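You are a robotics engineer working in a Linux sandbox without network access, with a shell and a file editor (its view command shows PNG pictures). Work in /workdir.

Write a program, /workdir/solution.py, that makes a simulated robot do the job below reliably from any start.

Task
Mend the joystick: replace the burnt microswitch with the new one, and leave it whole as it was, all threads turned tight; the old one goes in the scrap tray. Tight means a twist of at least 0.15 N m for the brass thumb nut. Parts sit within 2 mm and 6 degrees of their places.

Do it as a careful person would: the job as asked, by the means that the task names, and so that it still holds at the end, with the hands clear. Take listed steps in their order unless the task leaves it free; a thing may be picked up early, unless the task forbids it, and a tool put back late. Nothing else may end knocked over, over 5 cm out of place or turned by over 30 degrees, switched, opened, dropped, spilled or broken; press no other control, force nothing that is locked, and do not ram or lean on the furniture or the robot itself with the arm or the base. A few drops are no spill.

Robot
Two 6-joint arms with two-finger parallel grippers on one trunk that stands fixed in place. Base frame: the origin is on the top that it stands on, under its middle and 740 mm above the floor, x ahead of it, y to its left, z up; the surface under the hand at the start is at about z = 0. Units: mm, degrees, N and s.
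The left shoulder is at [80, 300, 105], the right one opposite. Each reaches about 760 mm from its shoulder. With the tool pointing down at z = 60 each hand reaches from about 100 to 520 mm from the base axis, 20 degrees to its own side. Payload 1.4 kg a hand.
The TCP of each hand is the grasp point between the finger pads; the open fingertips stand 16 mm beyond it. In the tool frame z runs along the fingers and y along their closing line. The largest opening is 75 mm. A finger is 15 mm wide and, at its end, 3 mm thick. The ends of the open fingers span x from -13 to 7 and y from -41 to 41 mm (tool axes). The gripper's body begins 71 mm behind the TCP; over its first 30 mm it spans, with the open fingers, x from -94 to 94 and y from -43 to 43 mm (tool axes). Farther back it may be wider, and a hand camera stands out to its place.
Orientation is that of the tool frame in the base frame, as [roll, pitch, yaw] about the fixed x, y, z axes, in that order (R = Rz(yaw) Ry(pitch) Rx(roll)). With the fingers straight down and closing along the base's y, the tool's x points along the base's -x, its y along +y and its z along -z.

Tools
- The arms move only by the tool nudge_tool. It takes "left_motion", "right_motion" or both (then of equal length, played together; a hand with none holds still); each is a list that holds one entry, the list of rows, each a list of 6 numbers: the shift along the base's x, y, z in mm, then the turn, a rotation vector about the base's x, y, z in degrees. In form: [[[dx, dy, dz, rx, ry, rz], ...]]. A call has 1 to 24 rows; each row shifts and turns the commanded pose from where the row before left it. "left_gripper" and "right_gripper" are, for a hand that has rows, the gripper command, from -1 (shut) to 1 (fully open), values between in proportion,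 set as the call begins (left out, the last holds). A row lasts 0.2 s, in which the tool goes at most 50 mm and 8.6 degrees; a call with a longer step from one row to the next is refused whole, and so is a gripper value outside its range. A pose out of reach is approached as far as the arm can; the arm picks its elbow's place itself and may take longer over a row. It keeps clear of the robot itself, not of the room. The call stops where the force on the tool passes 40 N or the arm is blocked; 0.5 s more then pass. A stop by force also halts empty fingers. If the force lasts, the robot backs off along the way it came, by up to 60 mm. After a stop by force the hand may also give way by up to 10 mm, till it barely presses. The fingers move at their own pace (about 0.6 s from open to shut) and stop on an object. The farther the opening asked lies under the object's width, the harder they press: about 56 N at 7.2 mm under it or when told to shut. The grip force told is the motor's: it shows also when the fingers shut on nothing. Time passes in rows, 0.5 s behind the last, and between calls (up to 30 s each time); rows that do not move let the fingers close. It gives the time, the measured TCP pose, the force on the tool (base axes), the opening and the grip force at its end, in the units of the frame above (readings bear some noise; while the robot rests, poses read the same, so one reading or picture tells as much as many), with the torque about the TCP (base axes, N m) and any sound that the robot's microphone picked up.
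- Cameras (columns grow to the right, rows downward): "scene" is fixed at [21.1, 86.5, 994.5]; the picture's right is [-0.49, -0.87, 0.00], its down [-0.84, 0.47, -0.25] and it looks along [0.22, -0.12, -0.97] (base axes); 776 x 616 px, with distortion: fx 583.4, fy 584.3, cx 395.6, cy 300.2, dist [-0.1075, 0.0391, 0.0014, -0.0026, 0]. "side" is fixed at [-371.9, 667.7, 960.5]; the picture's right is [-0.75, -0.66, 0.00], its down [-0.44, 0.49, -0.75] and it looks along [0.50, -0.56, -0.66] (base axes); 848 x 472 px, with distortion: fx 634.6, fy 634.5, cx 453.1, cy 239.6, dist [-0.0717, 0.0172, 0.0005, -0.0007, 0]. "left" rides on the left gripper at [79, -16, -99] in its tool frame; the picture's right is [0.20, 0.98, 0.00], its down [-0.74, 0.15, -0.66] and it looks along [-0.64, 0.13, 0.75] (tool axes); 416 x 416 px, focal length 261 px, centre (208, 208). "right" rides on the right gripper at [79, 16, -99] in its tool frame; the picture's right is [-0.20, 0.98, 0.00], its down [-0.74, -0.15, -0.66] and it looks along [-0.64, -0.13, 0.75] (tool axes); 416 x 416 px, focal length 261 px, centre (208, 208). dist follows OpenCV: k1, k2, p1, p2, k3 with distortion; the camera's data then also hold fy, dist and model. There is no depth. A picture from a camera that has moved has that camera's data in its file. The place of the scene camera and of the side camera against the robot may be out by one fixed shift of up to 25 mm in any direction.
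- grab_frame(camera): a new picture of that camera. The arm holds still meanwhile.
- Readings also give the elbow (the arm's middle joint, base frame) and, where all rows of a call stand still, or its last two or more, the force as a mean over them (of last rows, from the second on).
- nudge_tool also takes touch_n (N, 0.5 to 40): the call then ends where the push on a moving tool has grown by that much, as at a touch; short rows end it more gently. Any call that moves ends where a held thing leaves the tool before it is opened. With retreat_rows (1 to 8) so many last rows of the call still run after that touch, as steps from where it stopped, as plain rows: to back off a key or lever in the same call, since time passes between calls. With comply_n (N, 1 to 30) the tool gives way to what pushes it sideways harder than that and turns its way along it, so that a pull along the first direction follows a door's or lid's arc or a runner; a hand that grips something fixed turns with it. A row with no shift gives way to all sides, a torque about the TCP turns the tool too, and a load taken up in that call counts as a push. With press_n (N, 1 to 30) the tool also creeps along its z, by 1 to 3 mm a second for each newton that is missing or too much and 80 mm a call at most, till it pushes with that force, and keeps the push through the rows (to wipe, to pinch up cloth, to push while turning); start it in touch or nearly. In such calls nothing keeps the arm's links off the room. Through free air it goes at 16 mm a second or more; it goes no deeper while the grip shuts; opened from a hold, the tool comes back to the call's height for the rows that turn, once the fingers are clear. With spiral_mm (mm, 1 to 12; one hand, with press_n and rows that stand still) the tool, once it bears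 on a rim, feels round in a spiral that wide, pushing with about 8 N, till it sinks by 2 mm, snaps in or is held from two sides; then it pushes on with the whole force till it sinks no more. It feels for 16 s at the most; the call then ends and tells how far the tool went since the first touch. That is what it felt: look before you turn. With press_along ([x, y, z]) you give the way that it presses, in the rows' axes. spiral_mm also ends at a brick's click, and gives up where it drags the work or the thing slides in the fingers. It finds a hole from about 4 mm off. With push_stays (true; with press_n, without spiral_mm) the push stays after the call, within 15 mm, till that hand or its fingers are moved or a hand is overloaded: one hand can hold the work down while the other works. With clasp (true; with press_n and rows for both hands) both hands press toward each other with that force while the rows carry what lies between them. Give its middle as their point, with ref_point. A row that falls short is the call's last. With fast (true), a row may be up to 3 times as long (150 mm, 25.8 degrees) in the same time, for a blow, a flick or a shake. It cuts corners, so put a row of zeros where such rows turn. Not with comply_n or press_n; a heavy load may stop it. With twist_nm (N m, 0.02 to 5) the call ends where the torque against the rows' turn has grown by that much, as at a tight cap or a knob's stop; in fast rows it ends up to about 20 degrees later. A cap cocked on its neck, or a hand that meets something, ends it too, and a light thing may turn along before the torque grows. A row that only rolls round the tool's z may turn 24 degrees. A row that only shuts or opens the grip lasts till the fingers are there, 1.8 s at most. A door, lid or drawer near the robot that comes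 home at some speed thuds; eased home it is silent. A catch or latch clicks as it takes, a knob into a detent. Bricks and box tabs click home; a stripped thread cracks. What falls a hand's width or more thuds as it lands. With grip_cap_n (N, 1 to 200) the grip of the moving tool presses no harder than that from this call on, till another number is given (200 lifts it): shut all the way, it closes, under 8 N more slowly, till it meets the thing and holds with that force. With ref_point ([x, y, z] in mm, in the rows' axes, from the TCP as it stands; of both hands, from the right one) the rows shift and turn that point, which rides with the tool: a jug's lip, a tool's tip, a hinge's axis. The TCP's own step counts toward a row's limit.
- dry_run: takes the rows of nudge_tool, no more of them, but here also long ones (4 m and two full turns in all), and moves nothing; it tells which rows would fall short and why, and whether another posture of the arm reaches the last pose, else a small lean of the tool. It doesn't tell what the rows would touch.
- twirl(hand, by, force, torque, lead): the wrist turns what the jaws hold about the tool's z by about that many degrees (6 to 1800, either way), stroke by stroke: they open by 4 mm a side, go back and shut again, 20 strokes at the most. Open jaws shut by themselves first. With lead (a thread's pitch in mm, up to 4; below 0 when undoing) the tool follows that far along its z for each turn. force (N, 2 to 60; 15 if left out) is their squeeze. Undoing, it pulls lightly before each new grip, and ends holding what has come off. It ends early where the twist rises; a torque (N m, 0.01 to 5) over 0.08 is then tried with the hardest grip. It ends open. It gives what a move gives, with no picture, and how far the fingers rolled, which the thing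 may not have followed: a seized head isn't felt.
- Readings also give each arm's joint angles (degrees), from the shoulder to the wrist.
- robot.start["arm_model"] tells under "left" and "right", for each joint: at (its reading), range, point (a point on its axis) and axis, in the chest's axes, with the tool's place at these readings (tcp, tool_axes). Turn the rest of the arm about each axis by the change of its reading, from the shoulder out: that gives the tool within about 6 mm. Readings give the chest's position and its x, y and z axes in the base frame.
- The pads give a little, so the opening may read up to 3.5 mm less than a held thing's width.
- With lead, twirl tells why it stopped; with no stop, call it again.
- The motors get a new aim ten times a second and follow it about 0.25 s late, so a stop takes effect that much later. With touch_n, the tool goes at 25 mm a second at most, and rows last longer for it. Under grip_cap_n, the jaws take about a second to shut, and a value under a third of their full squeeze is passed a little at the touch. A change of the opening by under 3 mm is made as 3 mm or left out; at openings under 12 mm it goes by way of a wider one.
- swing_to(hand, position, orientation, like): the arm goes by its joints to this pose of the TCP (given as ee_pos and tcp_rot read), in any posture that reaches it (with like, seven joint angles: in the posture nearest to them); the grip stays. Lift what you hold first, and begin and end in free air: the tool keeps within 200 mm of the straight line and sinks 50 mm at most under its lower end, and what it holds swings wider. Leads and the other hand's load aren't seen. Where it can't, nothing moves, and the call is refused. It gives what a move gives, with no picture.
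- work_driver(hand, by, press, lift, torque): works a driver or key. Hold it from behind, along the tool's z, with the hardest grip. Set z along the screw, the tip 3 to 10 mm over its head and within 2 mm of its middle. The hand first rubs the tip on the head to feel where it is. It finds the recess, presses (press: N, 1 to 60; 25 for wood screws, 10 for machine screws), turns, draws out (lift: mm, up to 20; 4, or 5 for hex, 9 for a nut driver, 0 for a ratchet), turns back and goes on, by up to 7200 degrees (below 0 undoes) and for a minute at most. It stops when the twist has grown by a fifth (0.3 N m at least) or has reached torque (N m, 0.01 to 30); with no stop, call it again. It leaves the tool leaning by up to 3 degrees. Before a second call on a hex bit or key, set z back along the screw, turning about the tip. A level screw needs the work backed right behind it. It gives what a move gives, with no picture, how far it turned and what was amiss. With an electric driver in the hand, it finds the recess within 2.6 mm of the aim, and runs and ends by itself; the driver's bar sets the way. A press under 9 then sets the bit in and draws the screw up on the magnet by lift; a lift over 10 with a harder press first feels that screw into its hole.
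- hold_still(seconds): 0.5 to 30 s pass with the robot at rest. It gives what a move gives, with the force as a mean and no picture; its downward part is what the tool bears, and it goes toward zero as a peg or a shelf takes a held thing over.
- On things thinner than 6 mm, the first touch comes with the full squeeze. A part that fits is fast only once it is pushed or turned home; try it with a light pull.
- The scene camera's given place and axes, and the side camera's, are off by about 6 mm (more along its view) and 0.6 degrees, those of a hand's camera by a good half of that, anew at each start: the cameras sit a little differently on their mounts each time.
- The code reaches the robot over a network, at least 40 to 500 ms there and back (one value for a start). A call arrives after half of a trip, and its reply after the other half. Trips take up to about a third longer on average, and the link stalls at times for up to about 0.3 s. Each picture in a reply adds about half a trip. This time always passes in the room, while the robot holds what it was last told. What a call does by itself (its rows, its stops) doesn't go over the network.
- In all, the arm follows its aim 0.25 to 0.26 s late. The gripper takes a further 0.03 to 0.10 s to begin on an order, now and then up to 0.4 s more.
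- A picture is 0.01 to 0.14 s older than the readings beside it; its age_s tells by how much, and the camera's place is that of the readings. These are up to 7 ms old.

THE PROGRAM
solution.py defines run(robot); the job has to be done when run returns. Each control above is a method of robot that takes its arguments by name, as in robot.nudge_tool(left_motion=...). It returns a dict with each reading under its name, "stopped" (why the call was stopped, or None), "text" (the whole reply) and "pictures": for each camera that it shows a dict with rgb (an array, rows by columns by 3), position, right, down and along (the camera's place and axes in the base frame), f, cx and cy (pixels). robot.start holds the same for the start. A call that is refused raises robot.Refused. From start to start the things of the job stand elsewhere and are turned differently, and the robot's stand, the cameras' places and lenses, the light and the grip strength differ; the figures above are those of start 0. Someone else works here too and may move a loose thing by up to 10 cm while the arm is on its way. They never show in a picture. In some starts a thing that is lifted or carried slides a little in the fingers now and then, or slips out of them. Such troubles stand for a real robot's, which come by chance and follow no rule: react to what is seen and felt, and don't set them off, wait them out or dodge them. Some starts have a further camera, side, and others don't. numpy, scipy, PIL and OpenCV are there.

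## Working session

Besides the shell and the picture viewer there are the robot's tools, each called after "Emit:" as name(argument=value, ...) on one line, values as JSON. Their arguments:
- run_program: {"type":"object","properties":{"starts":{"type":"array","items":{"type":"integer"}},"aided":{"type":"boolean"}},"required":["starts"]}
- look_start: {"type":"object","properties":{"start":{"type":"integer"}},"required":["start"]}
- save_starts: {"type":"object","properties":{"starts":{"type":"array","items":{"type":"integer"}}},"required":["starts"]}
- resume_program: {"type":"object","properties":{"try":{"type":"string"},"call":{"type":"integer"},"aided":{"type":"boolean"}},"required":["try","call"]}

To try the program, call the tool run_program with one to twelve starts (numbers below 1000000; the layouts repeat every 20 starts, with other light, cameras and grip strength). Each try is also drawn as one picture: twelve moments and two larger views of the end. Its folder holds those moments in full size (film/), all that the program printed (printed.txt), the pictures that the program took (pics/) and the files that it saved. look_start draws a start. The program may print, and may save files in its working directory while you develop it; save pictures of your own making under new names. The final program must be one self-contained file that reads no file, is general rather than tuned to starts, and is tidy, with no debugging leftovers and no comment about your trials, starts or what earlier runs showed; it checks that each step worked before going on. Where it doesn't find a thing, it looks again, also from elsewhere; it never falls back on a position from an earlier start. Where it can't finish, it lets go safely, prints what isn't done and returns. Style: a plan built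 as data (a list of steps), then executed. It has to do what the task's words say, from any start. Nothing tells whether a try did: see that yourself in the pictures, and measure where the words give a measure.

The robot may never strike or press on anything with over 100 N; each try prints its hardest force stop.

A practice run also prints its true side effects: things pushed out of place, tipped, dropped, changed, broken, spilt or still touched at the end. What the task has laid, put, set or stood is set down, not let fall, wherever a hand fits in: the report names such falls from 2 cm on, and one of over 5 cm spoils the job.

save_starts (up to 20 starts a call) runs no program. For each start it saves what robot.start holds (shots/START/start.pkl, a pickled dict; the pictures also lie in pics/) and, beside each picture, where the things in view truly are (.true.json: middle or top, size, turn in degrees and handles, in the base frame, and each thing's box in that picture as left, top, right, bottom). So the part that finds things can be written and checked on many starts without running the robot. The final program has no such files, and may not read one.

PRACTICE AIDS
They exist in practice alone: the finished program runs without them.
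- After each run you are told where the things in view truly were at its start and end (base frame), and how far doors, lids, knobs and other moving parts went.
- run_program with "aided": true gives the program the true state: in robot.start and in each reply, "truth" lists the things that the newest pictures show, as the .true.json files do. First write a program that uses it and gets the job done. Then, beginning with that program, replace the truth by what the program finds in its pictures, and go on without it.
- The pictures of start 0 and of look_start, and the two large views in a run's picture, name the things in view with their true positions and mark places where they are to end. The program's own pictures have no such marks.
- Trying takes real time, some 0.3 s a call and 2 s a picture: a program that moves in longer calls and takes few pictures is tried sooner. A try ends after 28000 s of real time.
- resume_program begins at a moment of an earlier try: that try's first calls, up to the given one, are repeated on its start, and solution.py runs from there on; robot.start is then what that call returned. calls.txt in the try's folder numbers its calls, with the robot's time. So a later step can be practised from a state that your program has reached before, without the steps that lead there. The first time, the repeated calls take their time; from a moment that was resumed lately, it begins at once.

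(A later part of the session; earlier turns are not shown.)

```bash
cd /workdir; cat dev/j_mend.py; cat tools/rep.py tools/seg.sh tools/ld.py
```

```text
# ---------------------------------------------------------------- the work on the joystick

NUT_GRIP = TIP + NUT.tip_gap             # of the TCP over a nut's underside
THREAD = STUD_TOP - 0.5 - NUT_SEAT       # how far a nut goes from free to tight
TIGHT = 0.15                             # N m
FEELING = ((0, 0), (0, 0), (1.3, 0), (-1.3, 0), (0, 1.3), (0, -1.3))   # shifts, in the tool's axes, of one try after another


class Mender(Carrier):
    def __init__(self, robot):
        super().__init__(robot)
        self.tray = self.add("scrap tray", TRAY)
        self.add("new switch", SWITCH)
        for name, kind, z in (("link board", LINK, LINK_SEAT), ("gate plate", GATE, GATE_SEAT), ("dust guard", GUARD, GUARD_SEAT)):
            self.add(name, kind, flat(0, 0, z), self.joystick)
        for name, side in (("left nut", 1), ("right nut", -1)):
            self.add(name, NUT, flat(0, side * STUD_Y, NUT_SEAT), self.joystick)

    def named(self, name):
        return next(thing for thing in self.things if thing.name == name)

    def seat_of(self, part):
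        return self.joystick.true_pose() @ part.seat

    # --- looking over the work

    def survey(self):
        """Look round with both hands, and then closely at the joystick, the tray and the new switch."""
        for hand in self.hands:
            hand.find_mount(hand.look())
            self.go(hand, self.station(hand, STATIONS[0]), None, 35)
        pictures = [hand.look() for hand in self.hands]
        for hand, picture in zip(self.hands, pictures):
            hand.find_mount(picture)
        self.map_board(pictures)
        wanted = (self.joystick, self.tray, self.named("new switch"))
        for thing in wanted:
            sightings = [sighting for hand, picture in zip(self.hands, pictures) for sighting in self.spot(hand, picture, thing)]
            if sightings:
                thing.place = max(sightings, key=lambda sighting: sighting.agrees).T
        for thing in wanted:
            self.find(thing)

    def review(self):
        """Look at the joystick from both sides and into the tray."""
        for name in ("left nut", "right nut"):
            nut = self.named(name)
            hand, top = self.nut_hand(nut)[0], nut.heart()[:3, 3]
            self.find(self.joystick)
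            if self.over(hand, top, hand.bearing(top), 50):
                self.gauge(hand, nut)
                if nut.bearer is not self.joystick or nut.place[2, 3] > NUT_SEAT + 1.5:
                    raise Trouble(f"the {nut.name} is not down on the guard")

    def recover(self):
        """After a trouble, open fingers that carry nothing, and draw a hand up from whatever it is close to."""
        for hand in self.hands:
            if hand.held is None and hand.squeeze >= 2.5:
                hand.jaws(hand.width + 14)
            if self.clearance(hand, hand.true_pose(), hand.width) < 5:
                hand.line(raised(hand.true_pose(), 15), 5, give=15, free=False)

    def let_go(self):
        for hand in self.hands:
            if hand.held:
                self.park(hand.held)

    def withdraw(self):
        for hand in self.hands:
            self.rest(hand)

    # --- plates and switches

    def park(self, part):
        """Take a part out and lay it on the board."""
        self.find(self.joystick)
        self.locate(part)
        if part.bearer is None and part.place[2, 3] < BOARD_TOP + 3:
            return
        self.set_down(part, self.fetch(part, lambda: self.free_places(part, self.joystick.place[:2, 3]), room=8))

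    def identify(self, new):
        """Tell the burnt switch from the sound ones by its colour; its seat is the new switch's."""
        self.find(self.joystick)
        hand = min(self.hands, key=lambda hand: hand.distance(self.joystick.place[:3, 3]))
        votes = np.zeros(len(SWITCH_SEATS))
        for turn in (0, 50, -50):
            middle = self.joystick.heart()[:3, 3]
            if not self.over(hand, middle, hand.bearing(middle) + turn, 55):
                continue
            picture = self.watch(hand, self.joystick)
            for k, seat in enumerate(SWITCH_SEATS):
                T, others = inv(hand.camera()) @ self.joystick.place @ seat, sum(self.scenery(hand), [])
                burnt, sound = (paint_share(paint(picture, [(kind.shape, T)], others)) for kind in (BURNT_SWITCH, SWITCH))
                votes[k] += burnt - sound
            if votes.max() > 0.15 and np.sort(votes)[-2] < 0:
                for k, seat in enumerate(SWITCH_SEATS):
                    name, kind = ("burnt switch", BURNT_SWITCH) if k == votes.argmax() else ("sound switch", SWITCH)
                    self.add(name, kind, seat, self.joystick)
                new.seat = SWITCH_SEATS[votes.argmax()]
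                return
        raise Trouble("no switch looks burnt")

    def scrap(self, part):
        """Take a part out and lay it in the scrap tray."""
        self.find(self.joystick)
        self.find(self.tray)
        goal = self.fetch(part, lambda: [(0, self.tray.place @ flat(0, 0, TRAY_FLOOR, yaw)) for yaw in range(0, 360, 15)], room=-9)
        hand, goal = part.bearer, inv(self.tray.place) @ goal
        self.travel(hand, raised(self.tray.place @ goal @ inv(part.place), 40))
        self.watch(hand, self.tray)
        hand.line(raised(self.tray.place @ goal @ inv(part.place), 26), 8)
        self.release(hand, None, self.lower(hand, self.tray.place @ goal), (1.5, 1.5, 0.3, 0.1, 0.1, 2))
        hand.line(raised(hand.true_pose(), 14), 8, give=12)
        self.watch(hand, part)

    def aim(self, hand, part):
        picture = self.watch(hand, self.joystick)
        self.watch_held(hand, picture)

    def mount(self, part):
        """Lower a part over its studs or pegs, on to its seat."""
        self.find(self.joystick)
        turns = (0, 180)[:1 + (part.kind.symmetry == 180)]
        goal = self.fetch(part, lambda: [(turn, self.seat_of(part) @ flat(0, 0, 0, turn)) for turn in turns])
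        part.seat = inv(self.joystick.place) @ goal
        hand, entry = part.bearer, self.headroom(part, goal) - 5

        def tool(height, shift=(0, 0)):
            T = raised(self.seat_of(part), height) @ inv(part.place)
            return moved(T, flat(0, 0, 0, heading(T))[:3, :2] @ shift)

        self.travel(hand, tool(entry + 12))
        self.aim(hand, part)
        for shift in FEELING:
            self.line_up(hand, part, lambda: tool(entry + 3, shift))
            if self.sink(hand, tool(entry - 5.5, shift), 3) and self.sink(hand, tool(-2), 3.3):
                self.release(hand, self.joystick, self.seat_of(part))
                return self.check_seated(hand, part)
            self.belief.loosen(self.joystick.span, 3 * CREEP)
            hand.line(tool(entry + 9), 4, free=False)
            self.aim(hand, part)
        raise Trouble(f"the {part.name} does not go down on to its seat")

    def line_up(self, hand, part, goal):
        """Come down to a goal again and again, allowing for each miss, till the held part's holes are in line."""
        allowance = np.zeros(6)
        for gain in (1.0, 0.6, 0.6, 0.6, 0.6):
            hand.come_down(moved(goal(), allowance))
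            allowance += gain * np.clip(gap(goal(), hand.true_pose()), -3, 3)
            self.aim(hand, part)
            miss = gap(goal(), hand.true_pose())
            if norm(miss[:2]) + 0.006 * max(part.kind.size) * abs(miss[5]) < 0.75:
                return

    def check_seated(self, hand, part):
        self.belief.loosen(self.joystick.span, 3 * CREEP)
        found = self.match(hand, self.watch(hand, self.joystick), [part], (1.5, 1.5, 1.5, 2, 2, 3))
        if not found.good or norm(found.step[:3]) > 1.9 or norm(found.step[3:]) > 4.5:
            part.adjust(found.step if found.good else np.zeros(6))
            part.hand_to(None, None, (2, 2, 2, 2, 2, 3))
            part.lost = not found.good
            raise Trouble(f"the {part.name} does not sit in its place")

    # --- thumb nuts

    def nut_hand(self, nut):
        """The hand nearest to a nut's stud, and the two headings between which it can roll there."""
        point = raised(self.seat_of(nut), THREAD + NUT_GRIP)[:3, 3]
        hand = min(self.hands, key=lambda hand: hand.distance(point))
        ends = []
        for sense in (-1, 1):
            yaws = (hand.bearing(point) + sense * roll for roll in range(124, 20, -4))
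            ends.append(next((yaw for yaw in yaws if hand.joints_for(tool_at(point, yaw), give=0.3, margin=4) is not None), None))
        if None in ends:
            raise Trouble(f"no hand reaches the {nut.name}")
        return hand, *ends

    def on_nut(self, nut, yaw, height=0.0):
        """The tool's pose round a nut on its stud."""
        return tool_at(raised(self.joystick.true_pose() @ nut.place, NUT_GRIP + height)[:3, 3], yaw)

    def gauge(self, hand, nut):
        """See that a nut is on its stud, and how high."""
        found = self.match(hand, self.watch(hand, self.joystick), [nut], (0.8, 0.8, 3, 0.7, 0.7, 0))
        if not found.good:
            nut.hand_to(None)
            nut.lost = True
            raise Trouble(f"the {nut.name} is not on its stud")
        if abs(found.step[2]) > 1.5:
            nut.place[2, 3] = np.clip(nut.place[2, 3] + found.step[2], NUT_SEAT, NUT_SEAT + THREAD)

    def straddle(self, hand, nut, yaw):
        """Bring the open fingers down on both sides of a nut."""
        self.travel(hand, self.on_nut(nut, yaw, 18), NUT.size[0] + NUT.room, give=10)
        self.gauge(hand, nut)
        hand.settle(self.on_nut(nut, yaw, 13), 1.5, 2, give=8)
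        hand.line(self.on_nut(nut, yaw), 5)
        self.watch(hand, self.joystick)
        hand.settle(self.on_nut(nut, yaw), 1.0, 2)

    def leave(self, hand):
        """Open the fingers round a nut and draw them up."""
        hand.jaws(NUT.size[0] + NUT.room)
        hand.line(raised(hand.true_pose(), 18), 6, give=15, free=False)

    def stroke(self, hand, nut, start, end, squeeze=None, press=0.0):
        """Roll round a nut's axis. With a squeeze the nut comes along its thread."""
        rise = (end - start) / 360 * PITCH if squeeze else 0.0
        poses = [self.on_nut(nut, start + (end - start) * s, rise * s - press) for s in eased(int(abs(end - start) / 20) + 1)]
        opening = NUT.size[0] + (-squeeze if squeeze else NUT.room)
        if not hand.follow(hand.joints_along(poses, 4), free=not squeeze, wait=1, opening=opening, fast=True):
            raise Trouble(f"the hand was stopped in turning the {nut.name}")
        if squeeze:
            self.check_hold(hand, nut)
            nut.place[2, 3] = np.clip(nut.place[2, 3] + rise, NUT_SEAT, NUT_SEAT + THREAD)

    def check_hold(self, hand, nut):
        if hand.squeeze < 4 or abs(hand.width - NUT.size[0]) > 3.6:
            raise Trouble(f"the fingers have no hold on the {nut.name}")

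    def comes_off(self, hand, nut, yaw):
        """Pull lightly on the gripped nut."""
        level = self.on_nut(nut, yaw)[2, 3]
        for height, least in ((4, 2.0), (8, 5.5)):
            hand.line(self.on_nut(nut, yaw, height), 2.5, free=False)
            if hand.true_pose()[2, 3] - level < least:
                hand.line(self.on_nut(nut, yaw), free=False)
                return False
        return True

    def unscrew(self, nut):
        """Turn a nut off its stud and lay it on the board."""
        self.find(self.joystick)
        if nut.bearer is self.joystick:
            hand, low, high = self.nut_hand(nut)
            self.straddle(hand, nut, low)
            for count in range(20):
                self.stroke(hand, nut, low, high, 7 if count == 0 else 3)
                if nut.place[2, 3] > NUT_SEAT + THREAD - 0.3 and self.comes_off(hand, nut, high):
                    break
                self.stroke(hand, nut, high, low)
                if count % 3 == 0:
                    self.watch(hand, self.joystick)
            else:
                raise Trouble(f"the {nut.name} does not come off")
            nut.hand_to(hand, flat(*raised(hand.true_pose(), -NUT_GRIP)[:3, 3], heading(hand.true_pose()) - 90))
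        self.park(nut)

    def start_nut(self, nut, hand, low, high):
        """Set a nut on its stud and turn it till the thread holds it against a pull."""
        self.fetch(nut, lambda: [(0, raised(self.seat_of(nut), THREAD) @ flat(0, 0, 0, yaw)) for yaw in range(0, 360, 30)], [hand])

        def tool(height):
            T = tool_at((0, 0, 0), high)
            return moved(T, raised(self.seat_of(nut), THREAD + height)[:3, 3] - apply(T, nut.place[:3, 3]))

        for _ in range(4):
            self.travel(hand, tool(10), give=8)
            self.aim(hand, nut)
            hand.settle(tool(4), 1.2, 2, pace=3)
            hand.line(tool(-4), 2, free=False)
            grip = nut.place
            nut.hand_to(self.joystick, raised(self.seat_of(nut), THREAD))
            self.stroke(hand, nut, high, low, 3, press=3)
            if not self.comes_off(hand, nut, low):
                return
            nut.hand_to(hand, hand.true_pose() @ grip)
        raise Trouble(f"the thread does not take the {nut.name}")

    def screw_on(self, nut):
        """Run a nut down its stud."""
        self.find(self.joystick)
        hand, low, high = self.nut_hand(nut)
        if nut.bearer is self.joystick:
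            self.straddle(hand, nut, low)
        else:
            self.start_nut(nut, hand, low, high)
        for count in range(int((nut.place[2, 3] - NUT_SEAT) / PITCH * 360 / (high - low)) + 1):
            self.stroke(hand, nut, low, high)
            if count % 3 == 0:
                self.watch(hand, self.joystick)
            self.stroke(hand, nut, high, low, 3)
        self.leave(hand)

    def tighten(self, nut):
        """Turn a nut with the hardest grip till, for a good way, it has borne more than the twist that is asked."""
        self.find(self.joystick)
        if nut.bearer is not self.joystick:
            self.screw_on(nut)
        hand, low, high = self.nut_hand(nut)
        start = min((low + high) / 2 + 60, high)
        for _ in range(8):
            self.straddle(hand, nut, start)
            hand.jaws(0)
            twists = []
            for yaw in np.arange(start - 12, low, -12):
                hand.follow(hand.joints_along([self.on_nut(nut, yaw + back) for back in (8, 3, 0)], 4), free=False)
                self.check_hold(hand, nut)
                twists.append(hand.twist)
                if sum(twist > 1.35 * TIGHT for twist in twists) >= 5 and max(twists[-2:]) > 1.7 * TIGHT:
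                    return self.leave(hand)
            self.leave(hand)
        raise Trouble(f"the {nut.name} does not get tight")
import sys,glob,re
for d in sorted(glob.glob(f'/workdir/runs/{sys.argv[1]}_start*'),key=lambda d:int(d.split('start')[-1])):
    L=open(d+'/dev.txt').read().split('\n'); step=''; out=[]; n=''; last=None
    for l in L:
        m=re.search(r'#(\d+)',l); n=m.group(1) if m else n
        if l.startswith('STEP'): step=' '.join(l.split()[1:3]).replace(' None','')
        elif l.startswith(('Trouble','CRASH')):
            t=l[9:-1].replace('the ','') if l[0]=='T' else 'CRASH'
            if (step,t)==last: out[-1]+=','+n
            else: out.append(f'[{step}] {t} #{n}')
            last=(step,t)
        elif l.startswith('Not done'): out.append('FAILED')
        elif l.startswith('END'): out.append(' '.join(l.split()[1:3]))
    print(d.split('start')[-1]+':','; '.join(out),'| misses',sum('SINK False 3' in l for l in L))
#!/bin/bash
# seg.sh RUN from to  : log lines between call numbers
awk -v a=$2 -v b=$3 '{ if (match($0,/#[0-9]+/)) n=substr($0,RSTART+1,RLENGTH-1)+0; if (n>=a && n<=b) print }' /workdir/runs/$1/dev.txt | sed -E 's/ +/ /g; s/\[ /[/g; s/ \]/]/g; s/ miss//; s/ t [0-9.]+$//; s/array//g' | cut -c1-${4:-170}
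import glob,sys,pickle,json
_src=''.join(open(f).read() for f in sorted(glob.glob('/workdir/dev/[a-w]_*.py')))
exec(compile(_src,'/tmp/allsrc.py','exec')); open('/tmp/allsrc.py','w').write(_src)
np.set_printoptions(precision=2,suppress=True,linewidth=220)
def draw(pic,outs,sc=3,box=None,gam=.7,label=''):
    im=(255*np.clip(pic.rgb[...,::-1],0,1)**gam).astype(np.uint8)
    if box is None: box=(0,0,*pic.size)
    x,y,w,h=map(int,box); x=int(np.clip(x,0,pic.size[0]-w)); y=int(np.clip(y,0,pic.size[1]-h))
    im=cv2.resize(im[y:y+h,x:x+w],None,fx=sc,fy=sc,interpolation=cv2.INTER_CUBIC)
    for k,o in enumerate(outs):
        if o is None or not len(o.at): continue
        g=o.match(np.zeros(len(o.at)),.6)[2]/o.weight
        for a,s,gg in zip(o.at,o.span,g):
            p=((a-.6*s-(x,y)+.5)*sc-.5)*16; q=((a+.6*s-(x,y)+.5)*sc-.5)*16
            cv2.line(im,tuple(p.astype(int)),tuple(q.astype(int)),[(0,255,0),(255,255,0),(255,255,255)][k%3] if gg>.5 else (255,0,255),1,cv2.LINE_AA,4)
    cv2.putText(im,label,(4,14),0,.5,(0,255,255),1)
    return im
def mont(ims,cols,out='/workdir/out/m.png'):
    H=max(i.shape[0] for i in ims);W=max(i.shape[1] for i in ims); rows=-(-len(ims)//cols)
    c=np.zeros((rows*H,cols*W,3),np.uint8)
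    for k,i in enumerate(ims): c[k//cols*H:k//cols*H+i.shape[0],k%cols*W:k%cols*W+i.shape[1]]=i
    cv2.imwrite(out,c)
```

```bash
cd /workdir; python3 tools/rep.py 016; ls runs/016_start39; grep -n "STEP" runs/016_start39/dev.txt | head -20; cat tools/shots.py
```

```text
20: [park gate] joystick is not where it was #136; [park gate] joystick is nowhere to be seen #176,216,256,296; FAILED; 743.2 297 | misses 0
21: [park link] joystick is not where it was #147; [park link] no clear way for left arm #186,198,200,200; FAILED; 419.4 201 | misses 0
22: [unscrew right] fingers have no hold on right nut #91; [unscrew right] right nut is not on its stud #96; [unscrew right] right nut is nowhere to be seen #169; [mount link] link board slipped out of fingers #317; [mount link] link board is not where it was #325; [screw_on right] fingers have no hold on right nut #424; [screw_on right] right nut is not on its stud #428; [screw_on right] right nut is not where it was #437,446,469; FAILED; 819.3 470 | misses 1
23: [mount new] left arm was stopped on its way #195; [mount new] fingers missed new switch #208,223; [mount new] left arm was stopped on its way #227,229; FAILED; 461.9 230 | misses 0
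25: 765.3 418 | misses 3
26: 807.9 394 | misses 1
28: [unscrew left] no hand reaches left nut #30,30,30,30,30; FAILED; 73.7 31 | misses 0
29: 792.6 394 | misses 1
32: [park dust] dust guard slipped out of fingers #110; [mount gate] gate plate slipped out of fingers #242; [screw_on left] fingers have no hold on left nut #384,407,420; [review] left nut is not down on guard #482,484,486,488,490; FAILED; 998.9 491 | misses 1
33: [mount new] fingers missed new switch #176,190,204,218,232; FAILED; 427.0 234 | misses 0
36: 786.1 418 | misses 0
39: [scrap burnt] burnt switch is not where it was #180; [scrap burnt] burnt switch is nowhere to be seen #224,254,297; [scrap burnt] no clear way for left arm #336; FAILED; 742.3 336 | misses 0
calls.txt
dev.txt
film
film.png
log.pkl
pics
printed.txt
shots.pkl
solution.py
1:STEP survey None #0 t 0
23:STEP unscrew left nut #14 t None
74:STEP unscrew right nut #57 t None
119:STEP park dust guard #95 t None
144:STEP park gate plate #113 t None
171:STEP park link board #133 t None
198:STEP identify new switch #153 t None
202:STEP scrap burnt switch #155 t None
405:STEP let_go None #336 t 742.3
406:STEP withdraw None #336 t 742.3
import sys,os; _d='/tmp/mock/p%d'%os.getpid(); os.makedirs(_d,exist_ok=True); _cwd=os.getcwd(); os.chdir(_d); sys.path.insert(0,'/workdir/tools')
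exec(open('/workdir/tools/xp.py').read()); _quiet=print
say=builtins.print
class Dummy:
    def __init__(s,st): s.start=st; s.log=[]
def load(run):
    st,log=pickle.load(open(f'/workdir/runs/{run}/log.pkl','rb')); S=pickle.load(open(f'/workdir/runs/{run}/shots.pkl','rb'))
    for s in S:
        s['data']=log[s['n']-1][2]['pictures'][s['hand']]; s['pic']=Picture(s['data']); s['start']=st
        s['truth']=log[s['n']-1][2].get('truth')
    return st,log,S
def bench(s):
    b=Mender(Dummy(s['start'])); restore(b,s['state']); return b,b.hands[s['hand']=='right'],s['pic']
def overlay(s,names,sc=3,size=None,fitted=True):
    b,h,pic=bench(s); outs=[]; c=None
    for n in names:
        t=b.named(n); g=b.group(t)
        f=b.match(h,pic,g,(1.5,1.5,1.5,1,1,1.5) if fitted else np.full(6,1e-3)); outs.append(f.outline)
        if c is None: c=pic.project(apply(inv(h.camera()),t.heart()[:3,3]))
    return draw(pic,outs,sc,size and (c[0]-size[0]/2,c[1]-size[1]/2,*size),label=f"{s['tag'][-22:]} {s['n']}")
if __name__=='__main__':
    st,log,S=load(sys.argv[1]); sc=float(sys.argv[3]); box=eval(sys.argv[4])
    sel=[s for s in S if any(a==str(s['n']) or (not a.isdigit() and a in s['tag']) for a in sys.argv[5:])]
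    mont([draw(s['pic'],[],sc,box,label=f"{s['tag'][-22:]} {s['n']}") for s in sel],int(sys.argv[2]))
```

```bash
cd /workdir; tools/seg.sh 016_start39 155 182 230; tools/seg.sh 016_start32 350 425 200
```

```text
 fit #155 sight joystick 0.81 141 [0.84 -0.09 -0.89 0.17 -0.2 -0.06]
STEP scrap burnt switch #155 t None
== scrap burnt switch #155
== pick burnt switch #155 right (([-0. , 3.5, 18.1]), 90)
 go #156 right [219. -58. 128.] 0 [-3.6 -1.64 0.32 0.42 -0.19 0.18]
 fit #157 sight joystick 0.82 268 [0.51 -0.26 0.5 0.07 -0.48 0.02]
 trim #158 [-2.26 -2. -3.85 -0.13 0.44 0.2] F [-0.3 -0.6 0.6] w 38.0 0.1
 trim #159 [-1.41 -1.92 -0.91 -0.25 0.32 -0.07] F [-1. -0.6 -0.5] w 38.0 0.0
 pick #160 [-1.92 -2.08 -1.03 -0.33 0.27 -0.34] F [1.6 -0.9 4.4] w 38.0 0.1
 fit #161 sight joystick 0.74 225 [-0.16 -0.27 0.34 0.02 -0.17 0.12]
 trim #162 [1.17 1.74 -0.09 0.13 -0.06 0.11] F [0.2 0.2 0.3] w 38.0 0.0
 trim #163 [-2.59 -3.95 2.18 0.51 -0.31 0.07] F [0.6 0.6 0.2] w 38.0 0.0
 trim #164 [-0.6 -0.88 0.87 0.13 -0.07 0.04] F [-0.6 -1.9 -1.3] w 38.0 0.0
 jaws #165 24.5 27.2 28.2 [-0.9 -0.5 0.2]
 pick #166 [-0.11 0.32 5.46 1.27 -0.88 0.03] F [0.1 -0.3 -0.2] w 27.2 28.5
 fit #167 watch_held burnt switch 0.54 27 [-0.17 -0.17 0.13 0.04 0. 0.03]
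 fit #167 watch_held burnt switch 0.55 28 [-0.05 0.83 1.05 1.17 -0.06 -0.1]
 #168 nudge_tool {} None ["right hand out of reach, approached as far as the arm can: row 15 (row 15: the arm would meet the robot's body; short by 9.0 mm and 1.0 degrees)"] 356.0
 go #169 right [238. -276. 73.] 15 [0.05 0.29 -4.13 -0.13 1.19 -0.12]
 fit #170 sight scrap tray 0.74 45 [0.17 1.63 1.17 -0.47 0.1 0.21]
 #171 nudge_tool {} None ["right hand out of reach, approached as far as the arm can: row 2 (row 2: the arm would meet the robot's body; short by 3.0 mm and 0.0 degrees)"] 358.9
 scrap #171 [-1.58 0.51 6.53 -0.13 0.65 -0.26] F [0.8 0.2 0.] w 27.2 28.3
 fit #172 watch_held burnt switch 0.73 36 [-0.05 0.01 0.04 0.02 0.03 0.06]
 fit #172 watch_held burnt switch 0.73 37 [0.04 0.52 0.48 0.45 0.04 0.06]
 #173 nudge_tool {} None ["right hand out of reach, approached as far as the arm can: row 1 (row 1: the arm would meet the robot's body; short by 10.0 mm and 1.0 degrees)"] 360.3
 lower #173 [-1.7 0.42 28.48 -0.16 0.67 -0.21] F [-0.2 -0.6 -0.4] w 27.2 28.4
 sink #174 [-1.79 0.4 34.28 -0.16 0.67 -0.21] F [0.2 0.1 1.1] w 27.2 28.3
 SINK False 1.5
 release #175 [-2.25 0.76 32.34 0.07 1.67 0.1] F [-1.6 0. -0.3] w 27.2 28.5
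 jaws #176 38.2 38.4 0.0 [-1.3 -0.2 -0.4]
 release #177 [-3.45 0.54 33.63 0.21 -0.2 0.17] F [1.3 -0.5 0.5] w 38.4 0.1
 scrap #178 [-0.19 0.68 33.94 -0.19 0.93 0.12] F [-0.5 0. -0.3] w 38.4 0.0
 fit #179 sight burnt switch 0.23 11 BAD
 fit #180 sight burnt switch 0.21 10 BAD
Trouble: the burnt switch is not where it was.
== scrap burnt switch #180
== close_look burnt switch #180 (([240.4, -274.7, 14.2]), 105)
 go #181 right [262. -272. 70.] 8 [-2.61 0.68 30.19 0.05 1.21 -0.13]
 spot #182 close_look right burnt switch []
 trim #350 [-0.39 -0.65 -1.55 -0.08 -0.17 0.19] F [0.2 0.2 0.3] w 40.0 0.0
 trim #351 [0.71 -0.51 0.47 -0.37 -0.25 -0.21] F [0. 0.4 -0.1] w 40.0 0.2
 trim #352 [0.71 -2.47 0.79 -0.35 -0.25 0.17] F [-1. 0.6 0.4] w 40.0 0.0
 jaws #353 20.5 23.2 19.5 [-0.3 -0.3 -0.3]
 pick #354 [-0.57 0.37 0.69 0.03 0.04 -0.01] F [0.5 -0.3 -0.1] w 23.2 19.5
 fit #355 watch_held left nut 0.82 7 [-0.12 -0.09 0.05 0.04 0. -0.]
 fit #355 watch_held left nut 0.82 7 [-0.06 -0.45 0.59 0.69 0.01 -0.]
 go #357 left [196. 134. 157.] 73 [-0.89 1.01 0.96 -0.16 -0.22 -0.18]
 fit #358 sight joystick 0.82 108 [0.84 -0.95 -2.29 0.93 -0.16 -0.4]
 fit #358 watch_held left nut 0.76 6 [0. -0.01 0.01 0.01 0.01 0.]
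 fit #358 watch_held left nut 0.78 6 [0.02 -0.05 0.05 0.45 0.03 -0.]
 trim #359 [0.68 1. -2.89 0.43 0.67 0.15] F [-0.6 1. 0.] w 23.2 19.6
 trim #360 [0.8 0.22 -2.3 0.48 0.39 -0.06] F [1. 0.1 -1.] w 23.2 19.6
 start_nut #361 [0.18 -1.31 6.14 -0.56 -1.07 0.01] F [0.3 -0.1 3.2] w 23.2 19.5
 stroke #362 73 -171 (3,) {'press': 3} [0.03 0.72 0.2 -0.23 -0.21 0.46] F [-0.3 -0.8 2.3] M 0.0 w 23.1 15.2 h 5.72
 comes_off #363 [-0.76 0.09 -3.43 0.29 0.38 0.16] F [-0.3 1.2 -4.4] w 23.1 14.5
 comes_off #364 [-0.63 -0.04 0.61 -0.34 0.02 0.15] F [0.5 -0.3 0.7] w 23.1 14.4
 stroke #365 -171 73 () {} [0.64 -1.02 3.31 -0.51 -0.65 -0.27] F [1.2 -0.3 0.3] M 0.0 w 40.0 0.0 h 5.72
 fit #366 sight joystick 0.72 110 [-0.53 -0.59 -1.83 0.95 0.53 -0.58]
 stroke #367 73 -171 (3,) {} [1.81 1.23 1.64 0.43 -0.63 0.73] F [1.2 -0.3 1.3] M 0.01 w 23.1 13.9 h 5.04
 stroke #368 -171 73 () {} [-0.3 -0.6 -0.9 0.03 0.04 0.12] F [0. -0.2 0.8] M -0.01 w 40.0 0.1 h 5.04
 stroke #369 73 -171 (3,) {} [2.19 1.73 -1.79 0.43 -0.02 0.73] F [0.1 -1.1 0.2] M 0.04 w 23.2 13.9 h 4.37
 stroke #370 -171 73 () {} [-0.7 -1. -0.53 0.03 0.04 -0.08] F [0.5 -1. 0.] M -0.04 w 40.2 0.3 h 4.37
 stroke #371 73 -171 (3,) {} [2.15 1.35 -0.71 0.31 -0.44 0.73] F [2.5 -1. -0.1] M 0.06 w 23.2 14.4 h 3.69
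 stroke #372 -171 73 () {} [-0.66 0.98 1.18 -0.19 0. -0.29] F [0.7 -1.4 -0.2] M -0.03 w 40.3 0.0 h 3.69
 fit #373 sight joystick 0.67 99 [-0.51 -0.29 -1.68 0.72 0.2 -0.55]
 stroke #374 73 -171 (3,) {} [1.11 1.44 -0.02 0.37 -0.34 0.82] F [-0.4 -0.1 1.6] M 0.05 w 23.2 14.2 h 3.01
 stroke #375 -171 73 () {} [-0.27 -0.39 -0.78 0.32 0.22 -0.08] F [1.4 0.1 0.5] M -0.09 w 40.3 0.1 h 3.01
 stroke #376 73 -171 (3,) {} [1.42 1.66 -0.37 -0.38 -0.06 1.43] F [1. -1.5 1.1] M 0.16 w 23.0 16.4 h 2.33
 stroke #377 -171 73 () {} [-0.74 -0.61 0.53 -0.39 -0.08 -0.2] F [0.4 0.3 0.3] M -0.02 w 40.0 0.0 h 2.33
 stroke #378 73 -171 (3,) {} [2.14 1.8 -0.54 -0.09 -0.63 1.42] F [-0.3 -0.1 0.4] M 0.11 w 23.4 15.9 h 1.66
 stroke #379 -171 73 () {} [-0.64 0.11 -0.33 0.27 0.09 -0.09] F [-0.2 -0.6 0.7] M 0.0 w 40.3 0.1 h 1.66
 fit #380 sight joystick 0.71 93 [-0.28 -0.41 -1.31 0.17 -0.22 -0.29]
 stroke #381 73 -171 (3,) {} [1.98 1.83 -0.73 0. -0.1 1.53] F [0.1 0. 0.9] M 0.15 w 23.2 13.9 h 0.98
 stroke #382 -171 73 () {} [-0.26 0.88 -0.03 0.37 0.12 -0.08] F [0. 1.1 0.2] M -0.01 w 40.0 0.1 h 0.98
 stroke #383 73 -171 (3,) {} [1.06 1.72 -0.41 -0.37 -0.16 1.53] F [0.6 0.4 1.7] M 0.09 w 23.2 15.5 h 0.30
 stroke #384 -171 73 () {} [33.1 -2.61 3.46 -0.29 -8.09 2.23] F [7.1 2. 1.3] M -0.06 w 39.6 0.1 h 0.30
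Trouble: the fingers have no hold on the left nut.
 recover #386 [1.48 -1.16 -4.63 0.51 -0.06 -0.16] F [-2.2 -2.2 -2.3] w 20.4 0.0
== screw_on left nut #386
 go #387 left [196. 130. 158.] -171 [-3.13 -8.84 -0.53 -2.36 1.13 -0.37]
 fit #390 sight joystick 0.71 275 [1.73 1.99 0.03 -0.34 0.25 0.26]
 fit #390 gauge left nut 0.87 12 [0.05 -0.08 3.16 -0.02 0.03 0.]
 trim #391 [1.59 -1.39 -0.93 -0.72 0.17 0.59] F [0.4 -0.9 -0.4] w 39.5 0.0
 trim #392 [0.46 -0.46 0.33 -0.59 -0.07 0.09] F [-0.2 -0.6 -0.3] w 39.5 0.0
 straddle #393 [0.48 -1.24 0.49 -0.5 -0.13 0.2] F [0.3 -0.7 0.3] w 39.5 0.0
 fit #394 sight joystick 0.72 303 [0.29 -0.22 -0.12 -0.07 0.06 0.05]
 trim #395 [-0.74 0.54 -1.3 0.27 0.12 -0.23] F [-0.3 0.8 0.2] w 39.5 0.1
 trim #396 [0.31 -0.4 -1.22 0.34 0.5 0.17] F [-0.4 -0.2 -0.5] w 39.5 0.0
 stroke #397 -171 73 () {} [0.3 1.6 -0.05 -0.16 0.15 -0.38] F [0.5 -0.3 -0.2] M -0.04 w 39.5 0.1 h 3.46
 fit #398 sight joystick 0.73 94 [-0.59 0.09 -1.53 0.73 -0.02 -0.5]
 stroke #399 73 -171 (3,) {} [8.38 2.68 0.15 0.69 -2.62 2.01] F [4. -0.1 -0.2] M 0.19 w 23.1 13.0 h 2.79
 stroke #400 -171 73 () {} [-0.21 -1.11 -0.32 0.1 -0.05 -0.09] F [0.2 0.4 0.7] M 0.0 w 40.0 0.0 h 2.79
 stroke #401 73 -171 (3,) {} [2.11 1.24 -0.42 0.07 -0.93 1.31] F [1.1 -0.1 0.2] M 0.06 w 23.2 15.0 h 2.11
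 stroke #402 -171 73 () {} [-1.32 -0.18 -0.46 -0.04 0.09 0.21] F [0.3 0. -0.2] M 0.0 w 40.3 0.1 h 2.11
 stroke #403 73 -171 (3,) {} [2.18 1.45 0.44 -0.28 -0.57 1.32] F [0.5 -0.5 1.3] M 0.06 w 23.2 14.6 h 1.43
 stroke #404 -171 73 () {} [-0.52 0.91 0.94 0.1 -0.16 -0.19] F [1.3 -0.4 1.7] M -0.03 w 40.2 0.1 h 1.43
 fit #405 sight joystick 0.70 96 [-0.33 -0.36 -0.78 0.34 -0.2 -0.56]
 stroke #406 73 -171 (3,) {} [-1.02 1.07 -0.75 0.19 -0.22 1.21] F [0.4 -0.1 0.5] M 0.1 w 23.5 15.0 h 0.75
 stroke #407 -171 73 () {} [16.76 13.63 -1.9 4.23 -4.78 0.89] F [5.6 6.2 2.9] M -0.2 w 40.0 0.1 h 0.75
Trouble: the fingers have no hold on the left nut.
 recover #409 [8.31 3.87 0.55 1.83 -2.52 0.39] F [-0.1 0.9 -1.1] w 21.1 0.0
== screw_on left nut #409
 go #410 left [197. 131. 159.] -171 [-0.15 -1.62 -0.78 -0.24 0.3 0.]
 fit #411 sight joystick 0.31 119 BAD
 fit #412 sight joystick 0.71 255 [-6.98 5.01 -0.17 -0.27 -0.19 7.09]
 fit #412 gauge left nut 0.83 9 [-0.08 -0.22 1.48 0.04 0.01 0.]
 trim #413 [-1.23 0.55 -0.87 -0.39 0.14 0.15] F [1. -1.4 0.] w 40.0 0.1
 trim #414 [-1.17 -0.53 -2.69 0.35 0.36 0.05] F [-0.4 1.8 -1.4] w 40.0 0.1
 straddle #415 [0.07 -0.54 -0.13 0.2 0.14 -0.33] F [-0.4 -1.4 1.] w 40.0 0.0
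 fit #416 sight joystick 0.68 255 [-0.83 -0.44 -2.94 0.54 -0.15 -0.07]
 trim #417 [0.27 -0.21 -0.64 0.04 -0.02 0.05] F [0.5 0.1 0.9] w 40.0 0.2
 stroke #418 -171 73 () {} [33.27 -3.28 3.27 -0.25 -8.79 1.96] F [6. 1.7 2.1] M -0.07 w 39.5 0.0 h 0.75
 fit #419 sight joystick 0.38 57 BAD
 fit #420 sight joystick 0.78 125 [-8.17 1.29 1.45 0.59 -2.26 -0.47]
Trouble: the fingers have no hold on the left nut.
 recover #422 [0.09 -0.25 0.47 0.21 -0.11 -0.1] F [-0.5 0.8 -0.2] w 21.6 0.1
== screw_on left nut #422
 go #423 left [175. 135. 159.] -163 [-0.64 -1.13 0.42 0.16 -0.03 -0.61]
 fit #424 sight joystick 0.30 114 BAD
 fit #425 sight joystick 0.69 280 [8.95 -0.66 -3.21 0.49 -0.34 0.53]
 fit #425 gauge left nut 0.69 10 [0.01 0.27 3.4 -0.09 0.12 -0.]
```

```bash
cd /workdir; export OMP_NUM_THREADS=1; python3 tools/shots.py 016_start32 4 2 "(100,110,230,230)" 345 349 358 366 373 380 390 394 398 405 412 416; tools/seg.sh 016_start32 236 345 160 | grep -v "fit.*watch_held" | cut -c1-130 | tail -95
```

```text
 fit #265 sight joystick 0.82 76 [-0.5 -0.34 0.65 -1.65 0.1 -0.18]
 come_down #266 [0.16 -0.71 -0.87 0.24 0.22 0.45] F [0. -0.6 -0.3] w 55.3 19.8
 fit #267 sight joystick 0.83 73 [0.6 0.06 0.66 -1.33 -0.06 0.14]
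 come_down #268 [0.07 -0.16 -1.29 0.32 0.25 0.46] F [0.1 -1.2 0.5] w 55.3 19.1
 fit #269 sight joystick 0.84 75 [0.34 0.19 0.52 -0.59 0.14 0.07]
 sink #270 [-0.23 -0.59 -0.55 -0.13 0.14 -0.36] F [0.2 -1.2 0.7] w 55.3 19.8
 SINK True 3
 sink #271 [-0.14 -0.26 3.25 -0.74 -0.13 -0.33] F [0.2 -0.5 2.2] w 55.3 19.7
 SINK True 3.3
 release #272 [0.27 -0.01 0.92 0. 0.09 -0.] F [-0.7 -0.5 -1.] w 55.3 19.8
 jaws #273 70.3 70.3 0.1 [-0.4 0. -0.2]
 release #274 [0.72 -0.01 1.41 -0.39 -0.08 0.12] F [-1.3 0.8 -1.2] w 70.3 0.0
 fit #275 sight joystick 0.76 167 [0.12 -0.35 -0.89 0.71 0.11 -0.05]
 fit #275 check_seated gate plate 0.87 78 [0.05 0.19 0.09 0.87 0.19 -0.24]
STEP mount dust guard #275 t None
== mount dust guard #275
== pick dust guard #275 left (([-0. , 2.5, 17.9]), 90)
 go #276 left [287. 176. 48.] -60 [3.48 -1.74 -0.05 -0.51 -0.42 0.08]
 fit #277 sight dust guard 0.80 108 [1.57 -2.47 -4.84 0.28 -0. -0.28]
 trim #278 [-0.82 0.78 0.89 0.18 -0.1 -0.19] F [0.2 0.4 1.1] w 70.3 0.0
 pick #279 [-1.62 0.87 2.83 0.14 0.18 0.14] F [-0.4 -0.7 5.9] w 70.1 0.1
 fit #280 sight dust guard 0.79 108 [0.05 0.28 -0.82 -0.1 -0.11 0.04]
 trim #281 [-1.44 0.64 3.44 0.16 0.24 0.19] F [-1.5 1. 6.3] w 70.1 0.1
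 trim #282 [-1.44 0.64 3.44 0.16 0.24 0.19] F [-0.4 0.7 6.4] w 70.1 0.0
 trim #283 [-1.44 0.64 3.44 0.16 0.24 0.19] F [-0.7 0.1 6.5] w 70.1 0.2
 jaws #284 52.5 55.2 15.1 [0.5 -0.4 6.1]
 pick #285 [-0.11 -0.83 -2.94 -0.16 0.6 0.06] F [0.2 0.8 -1.1] w 55.2 14.8
 go #287 left [199. 91. 162.] -89 [0.38 0.4 -5.94 0.08 0.77 0.49]
 fit #288 sight joystick 0.75 90 [-0.51 -0.32 1.14 -0.95 0.27 0.01]
 come_down #289 [-1.02 -0.06 0.45 0.28 -0.11 0.24] F [0.6 -1.1 0.] w 55.2 14.9
 fit #290 sight joystick 0.75 81 [0.65 0.03 0.68 -0.49 0.01 0.02]
 come_down #291 [-0.14 0.1 1.34 0.04 -0.18 0.05] F [-0.1 -0.8 0.7] w 55.2 14.6
 fit #292 sight joystick 0.73 94 [-0.03 -0.12 0.62 -0.37 0.06 0.05]
 come_down #293 [-0.74 0.4 0.18 0.18 0.08 0.04] F [1.2 -0.4 -0.2] w 55.2 15.0
 fit #294 sight joystick 0.73 88 [-0.04 0.04 0.24 -0.3 0.01 0.04]
 sink #295 [0.21 -0.34 0.96 -0.28 -0.03 -0.04] F [-0.2 -1.8 1.1] w 55.2 15.2
 SINK True 3
 sink #296 [0.16 -0.22 3.1 -0.54 -0.13 -0.09] F [-0.2 -0.4 5.3] w 55.2 14.4
 SINK True 3.3
 release #297 [-0.34 0.46 0.4 0.1 0.09 0.08] F [-0.6 0.6 -1.5] w 55.2 15.0
 jaws #298 70.2 70.1 0.1 [0.5 0.5 -1.3]
 release #299 [0.16 -0.68 1.37 -0.27 -0.23 -0.] F [0.2 0.1 -0.9] w 70.1 0.1
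 fit #300 sight joystick 0.66 182 [-1.17 -1.44 -4.45 -0.26 0.06 0.16]
 fit #300 check_seated dust guard 0.77 102 [-0.23 0.26 -0.22 1.11 -0.07 0.62]
STEP screw_on right nut #300 t None
== screw_on right nut #300
== start_nut right nut #300 left
== pick right nut #300 left (([-0. , -0. , 18.6]), -90)
 go #301 left [299. 39. 53.] -90 [-2.18 -0.68 1.61 -0.75 -0.52 -0.09]
 fit #302 sight right nut 0.89 13 [-0.51 0.88 1.08 0.04 0.03 0.01]
 trim #303 [0.83 -1.07 0.34 -0.12 0. -0.18] F [-0.6 0.3 -0.1] w 40.2 0.0
 pick #304 [1.5 -1.03 0.79 -0.18 -0.01 0.01] F [0. 0.5 0.8] w 40.2 0.0
 fit #305 sight right nut 0.85 13 [0.84 0.16 0.82 0.01 0.06 0.01]
 trim #306 [0.23 0.06 -1.59 0.21 -0.02 0.01] F [-0.2 0. 0.4] w 40.2 0.0
 trim #307 [-0.2 1.85 -0.7 0.55 0.26 0.05] F [1.3 -1.5 0.] w 40.2 0.1
 trim #308 [-1.09 0.66 0.68 -0.05 0.35 0.04] F [1.2 -0.5 0.4] w 40.2 0.0
 jaws #309 20.5 23.1 14.5 [-0.1 -0.1 -0.4]
 pick #310 [0.29 -0.37 -2.41 0.19 0.13 0.07] F [-0.2 0.1 -1.2] w 23.1 14.9
 go #313 left [197. 41. 158.] 58 [0.49 -0.29 -0.61 -0.31 0.02 -0.42]
 fit #314 sight joystick 0.67 152 [-1.42 0.45 -1.64 0.13 0.02 -0.15]
 trim #315 [-0.23 -0.63 2.84 -0.01 -0.26 -0.04] F [-0.4 -0.2 -0.8] w 23.1 14.8
 trim #316 [-0.27 0.48 0.59 0.12 0.06 0.07] F [0.5 -1. 1.3] w 23.1 15.1
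 start_nut #317 [0.54 0.06 3.37 -0.09 -0.21 0.06] F [0.5 -0.2 3.7] w 23.0 15.0
 stroke #318 58 -182 (3,) {'press': 3} [1.63 0.39 -1.77 -0.49 -0.4 0.66] F [0.4 -0.9 2.] M 0.06 w 23.0 14.7 h 5.73
 comes_off #319 [0.8 -0.07 -5.69 0.89 0.15 0.46] F [-0.5 0.9 -3.6] w 23.1 14.8
 comes_off #320 [0.95 -0.15 -1.71 0.53 0.07 0.32] F [0.5 -0.9 0.2] w 23.0 14.7
 stroke #321 -182 58 () {} [1.2 1.11 -0.46 0.08 0.21 0.03] F [-0.1 0.1 0.] M 0.0 w 40.0 0.1 h 5.73
 fit #322 sight joystick 0.64 160 [-1.14 0.32 -0.91 -0.31 -0.2 -0.]
 stroke #323 58 -182 (3,) {} [-0.26 0.1 -1.13 -0.19 -0.39 0.78] F [0.9 -0.1 0.] M 0.06 w 23.1 10.1 h 5.07
 stroke #324 -182 58 () {} [-2.04 0.41 -1.18 0.2 0.02 -0.24] F [0.7 -0.1 -0.1] M -0.01 w 40.0 0.0 h 5.07
 stroke #325 58 -182 (3,) {} [2.11 0.45 -1.2 0.08 -0.31 0.88] F [0.3 -1.1 0.4] M 0.05 w 23.1 9.6 h 4.40
 stroke #326 -182 58 () {} [-0.86 -3.31 1.84 -0.35 -0.32 -0.15] F [0.5 -0.4 0.9] M -0.06 w 40.0 0.1 h 4.40
 stroke #327 58 -182 (3,) {} [4.24 0.21 1.18 -0.4 -0.48 0.78] F [0.7 -1.2 0.1] M 0.06 w 23.1 14.4 h 3.73
 stroke #328 -182 58 () {} [-1.19 2.79 -0.35 0.25 0.27 0.16] F [-1.1 0.3 -0.4] M -0.02 w 40.0 0.0 h 3.73
 fit #329 sight joystick 0.61 158 [0.14 0.02 -0.14 -0.28 -0.09 -0.09]
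 stroke #330 58 -182 (3,) {} [0.15 0.32 -1.1 -0.11 -0.09 0.71] F [-0.5 0.3 0.2] M 0.07 w 23.0 13.8 h 3.07
 stroke #331 -182 58 () {} [1.18 -1.83 0.41 -0.23 0.01 -0.32] F [0.2 -1.6 0.5] M -0.03 w 40.0 0.1 h 3.07
 stroke #332 58 -182 (3,) {} [1.33 -0.36 -0.48 -0.22 -0.72 0.5] F [1.5 0.2 0.3] M 0.02 w 23.0 14.0 h 2.40
 stroke #333 -182 58 () {} [-1.48 -0.43 -0.85 0.17 0.09 -0.02] F [1. -1.8 0.4] M -0.01 w 40.0 0.1 h 2.40
 stroke #334 58 -182 (3,) {} [1.52 0.04 -1.57 -0.19 -0.27 0.61] F [0.3 -1.2 0.3] M 0.01 w 23.1 14.1 h 1.73
 stroke #335 -182 58 () {} [-0.31 0.01 -0.69 -0.15 -0.25 -0.12] F [0.8 -0.2 0.9] M -0.05 w 40.0 0.1 h 1.73
 fit #336 sight joystick 0.65 163 [0. -0.59 -0.35 -0.38 -0.23 -0.21]
 stroke #337 58 -182 (3,) {} [0.55 -0.14 -1.13 -0.29 -0.26 0.53] F [0. -0.5 0.5] M 0.02 w 23.0 14.4 h 1.07
 stroke #338 -182 58 () {} [-1.62 0.47 0.63 -0.15 0.06 -0.2] F [0.8 -0.8 0.] M -0.01 w 40.0 0.1 h 1.07
 stroke #339 58 -182 (3,) {} [0.72 0.05 0.27 0.07 0.11 1.33] F [0.3 -0.7 1.7] M 0.18 w 23.1 14.6 h 0.40
 stroke #340 -182 58 () {} [0.02 0.49 -1. 0.26 0.2 -0.29] F [0.4 0.7 0.1] M 0.0 w 40.0 0.0 h 0.40
 stroke #341 58 -182 (3,) {} [0.04 0.25 -0.19 -0.27 0.14 1.24] F [0.9 -0.9 -0.2] M 0.09 w 23.2 13.9 h 0.00
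 jaws #342 40 40.0 0.1 [-0.6 -0.7 -0.2]
 leave #343 [0.11 -1.89 -1.92 0.19 0.02 -0.1] F [0.2 0. -0.9] w 40.0 0.0
STEP screw_on left nut #343
== screw_on left nut #343
== start_nut left nut #343 left
== pick left nut #343 left (([-0. , -0. , 18.6]), -90)
 go #344 left [298. 99. 53.] -90 [-1.6 -2.11 1.21 -0.13 -0.02 -0.13]
 fit #345 sight left nut 0.91 14 [0.5 0.81 0.47 0.03 0.02 -0.]
```

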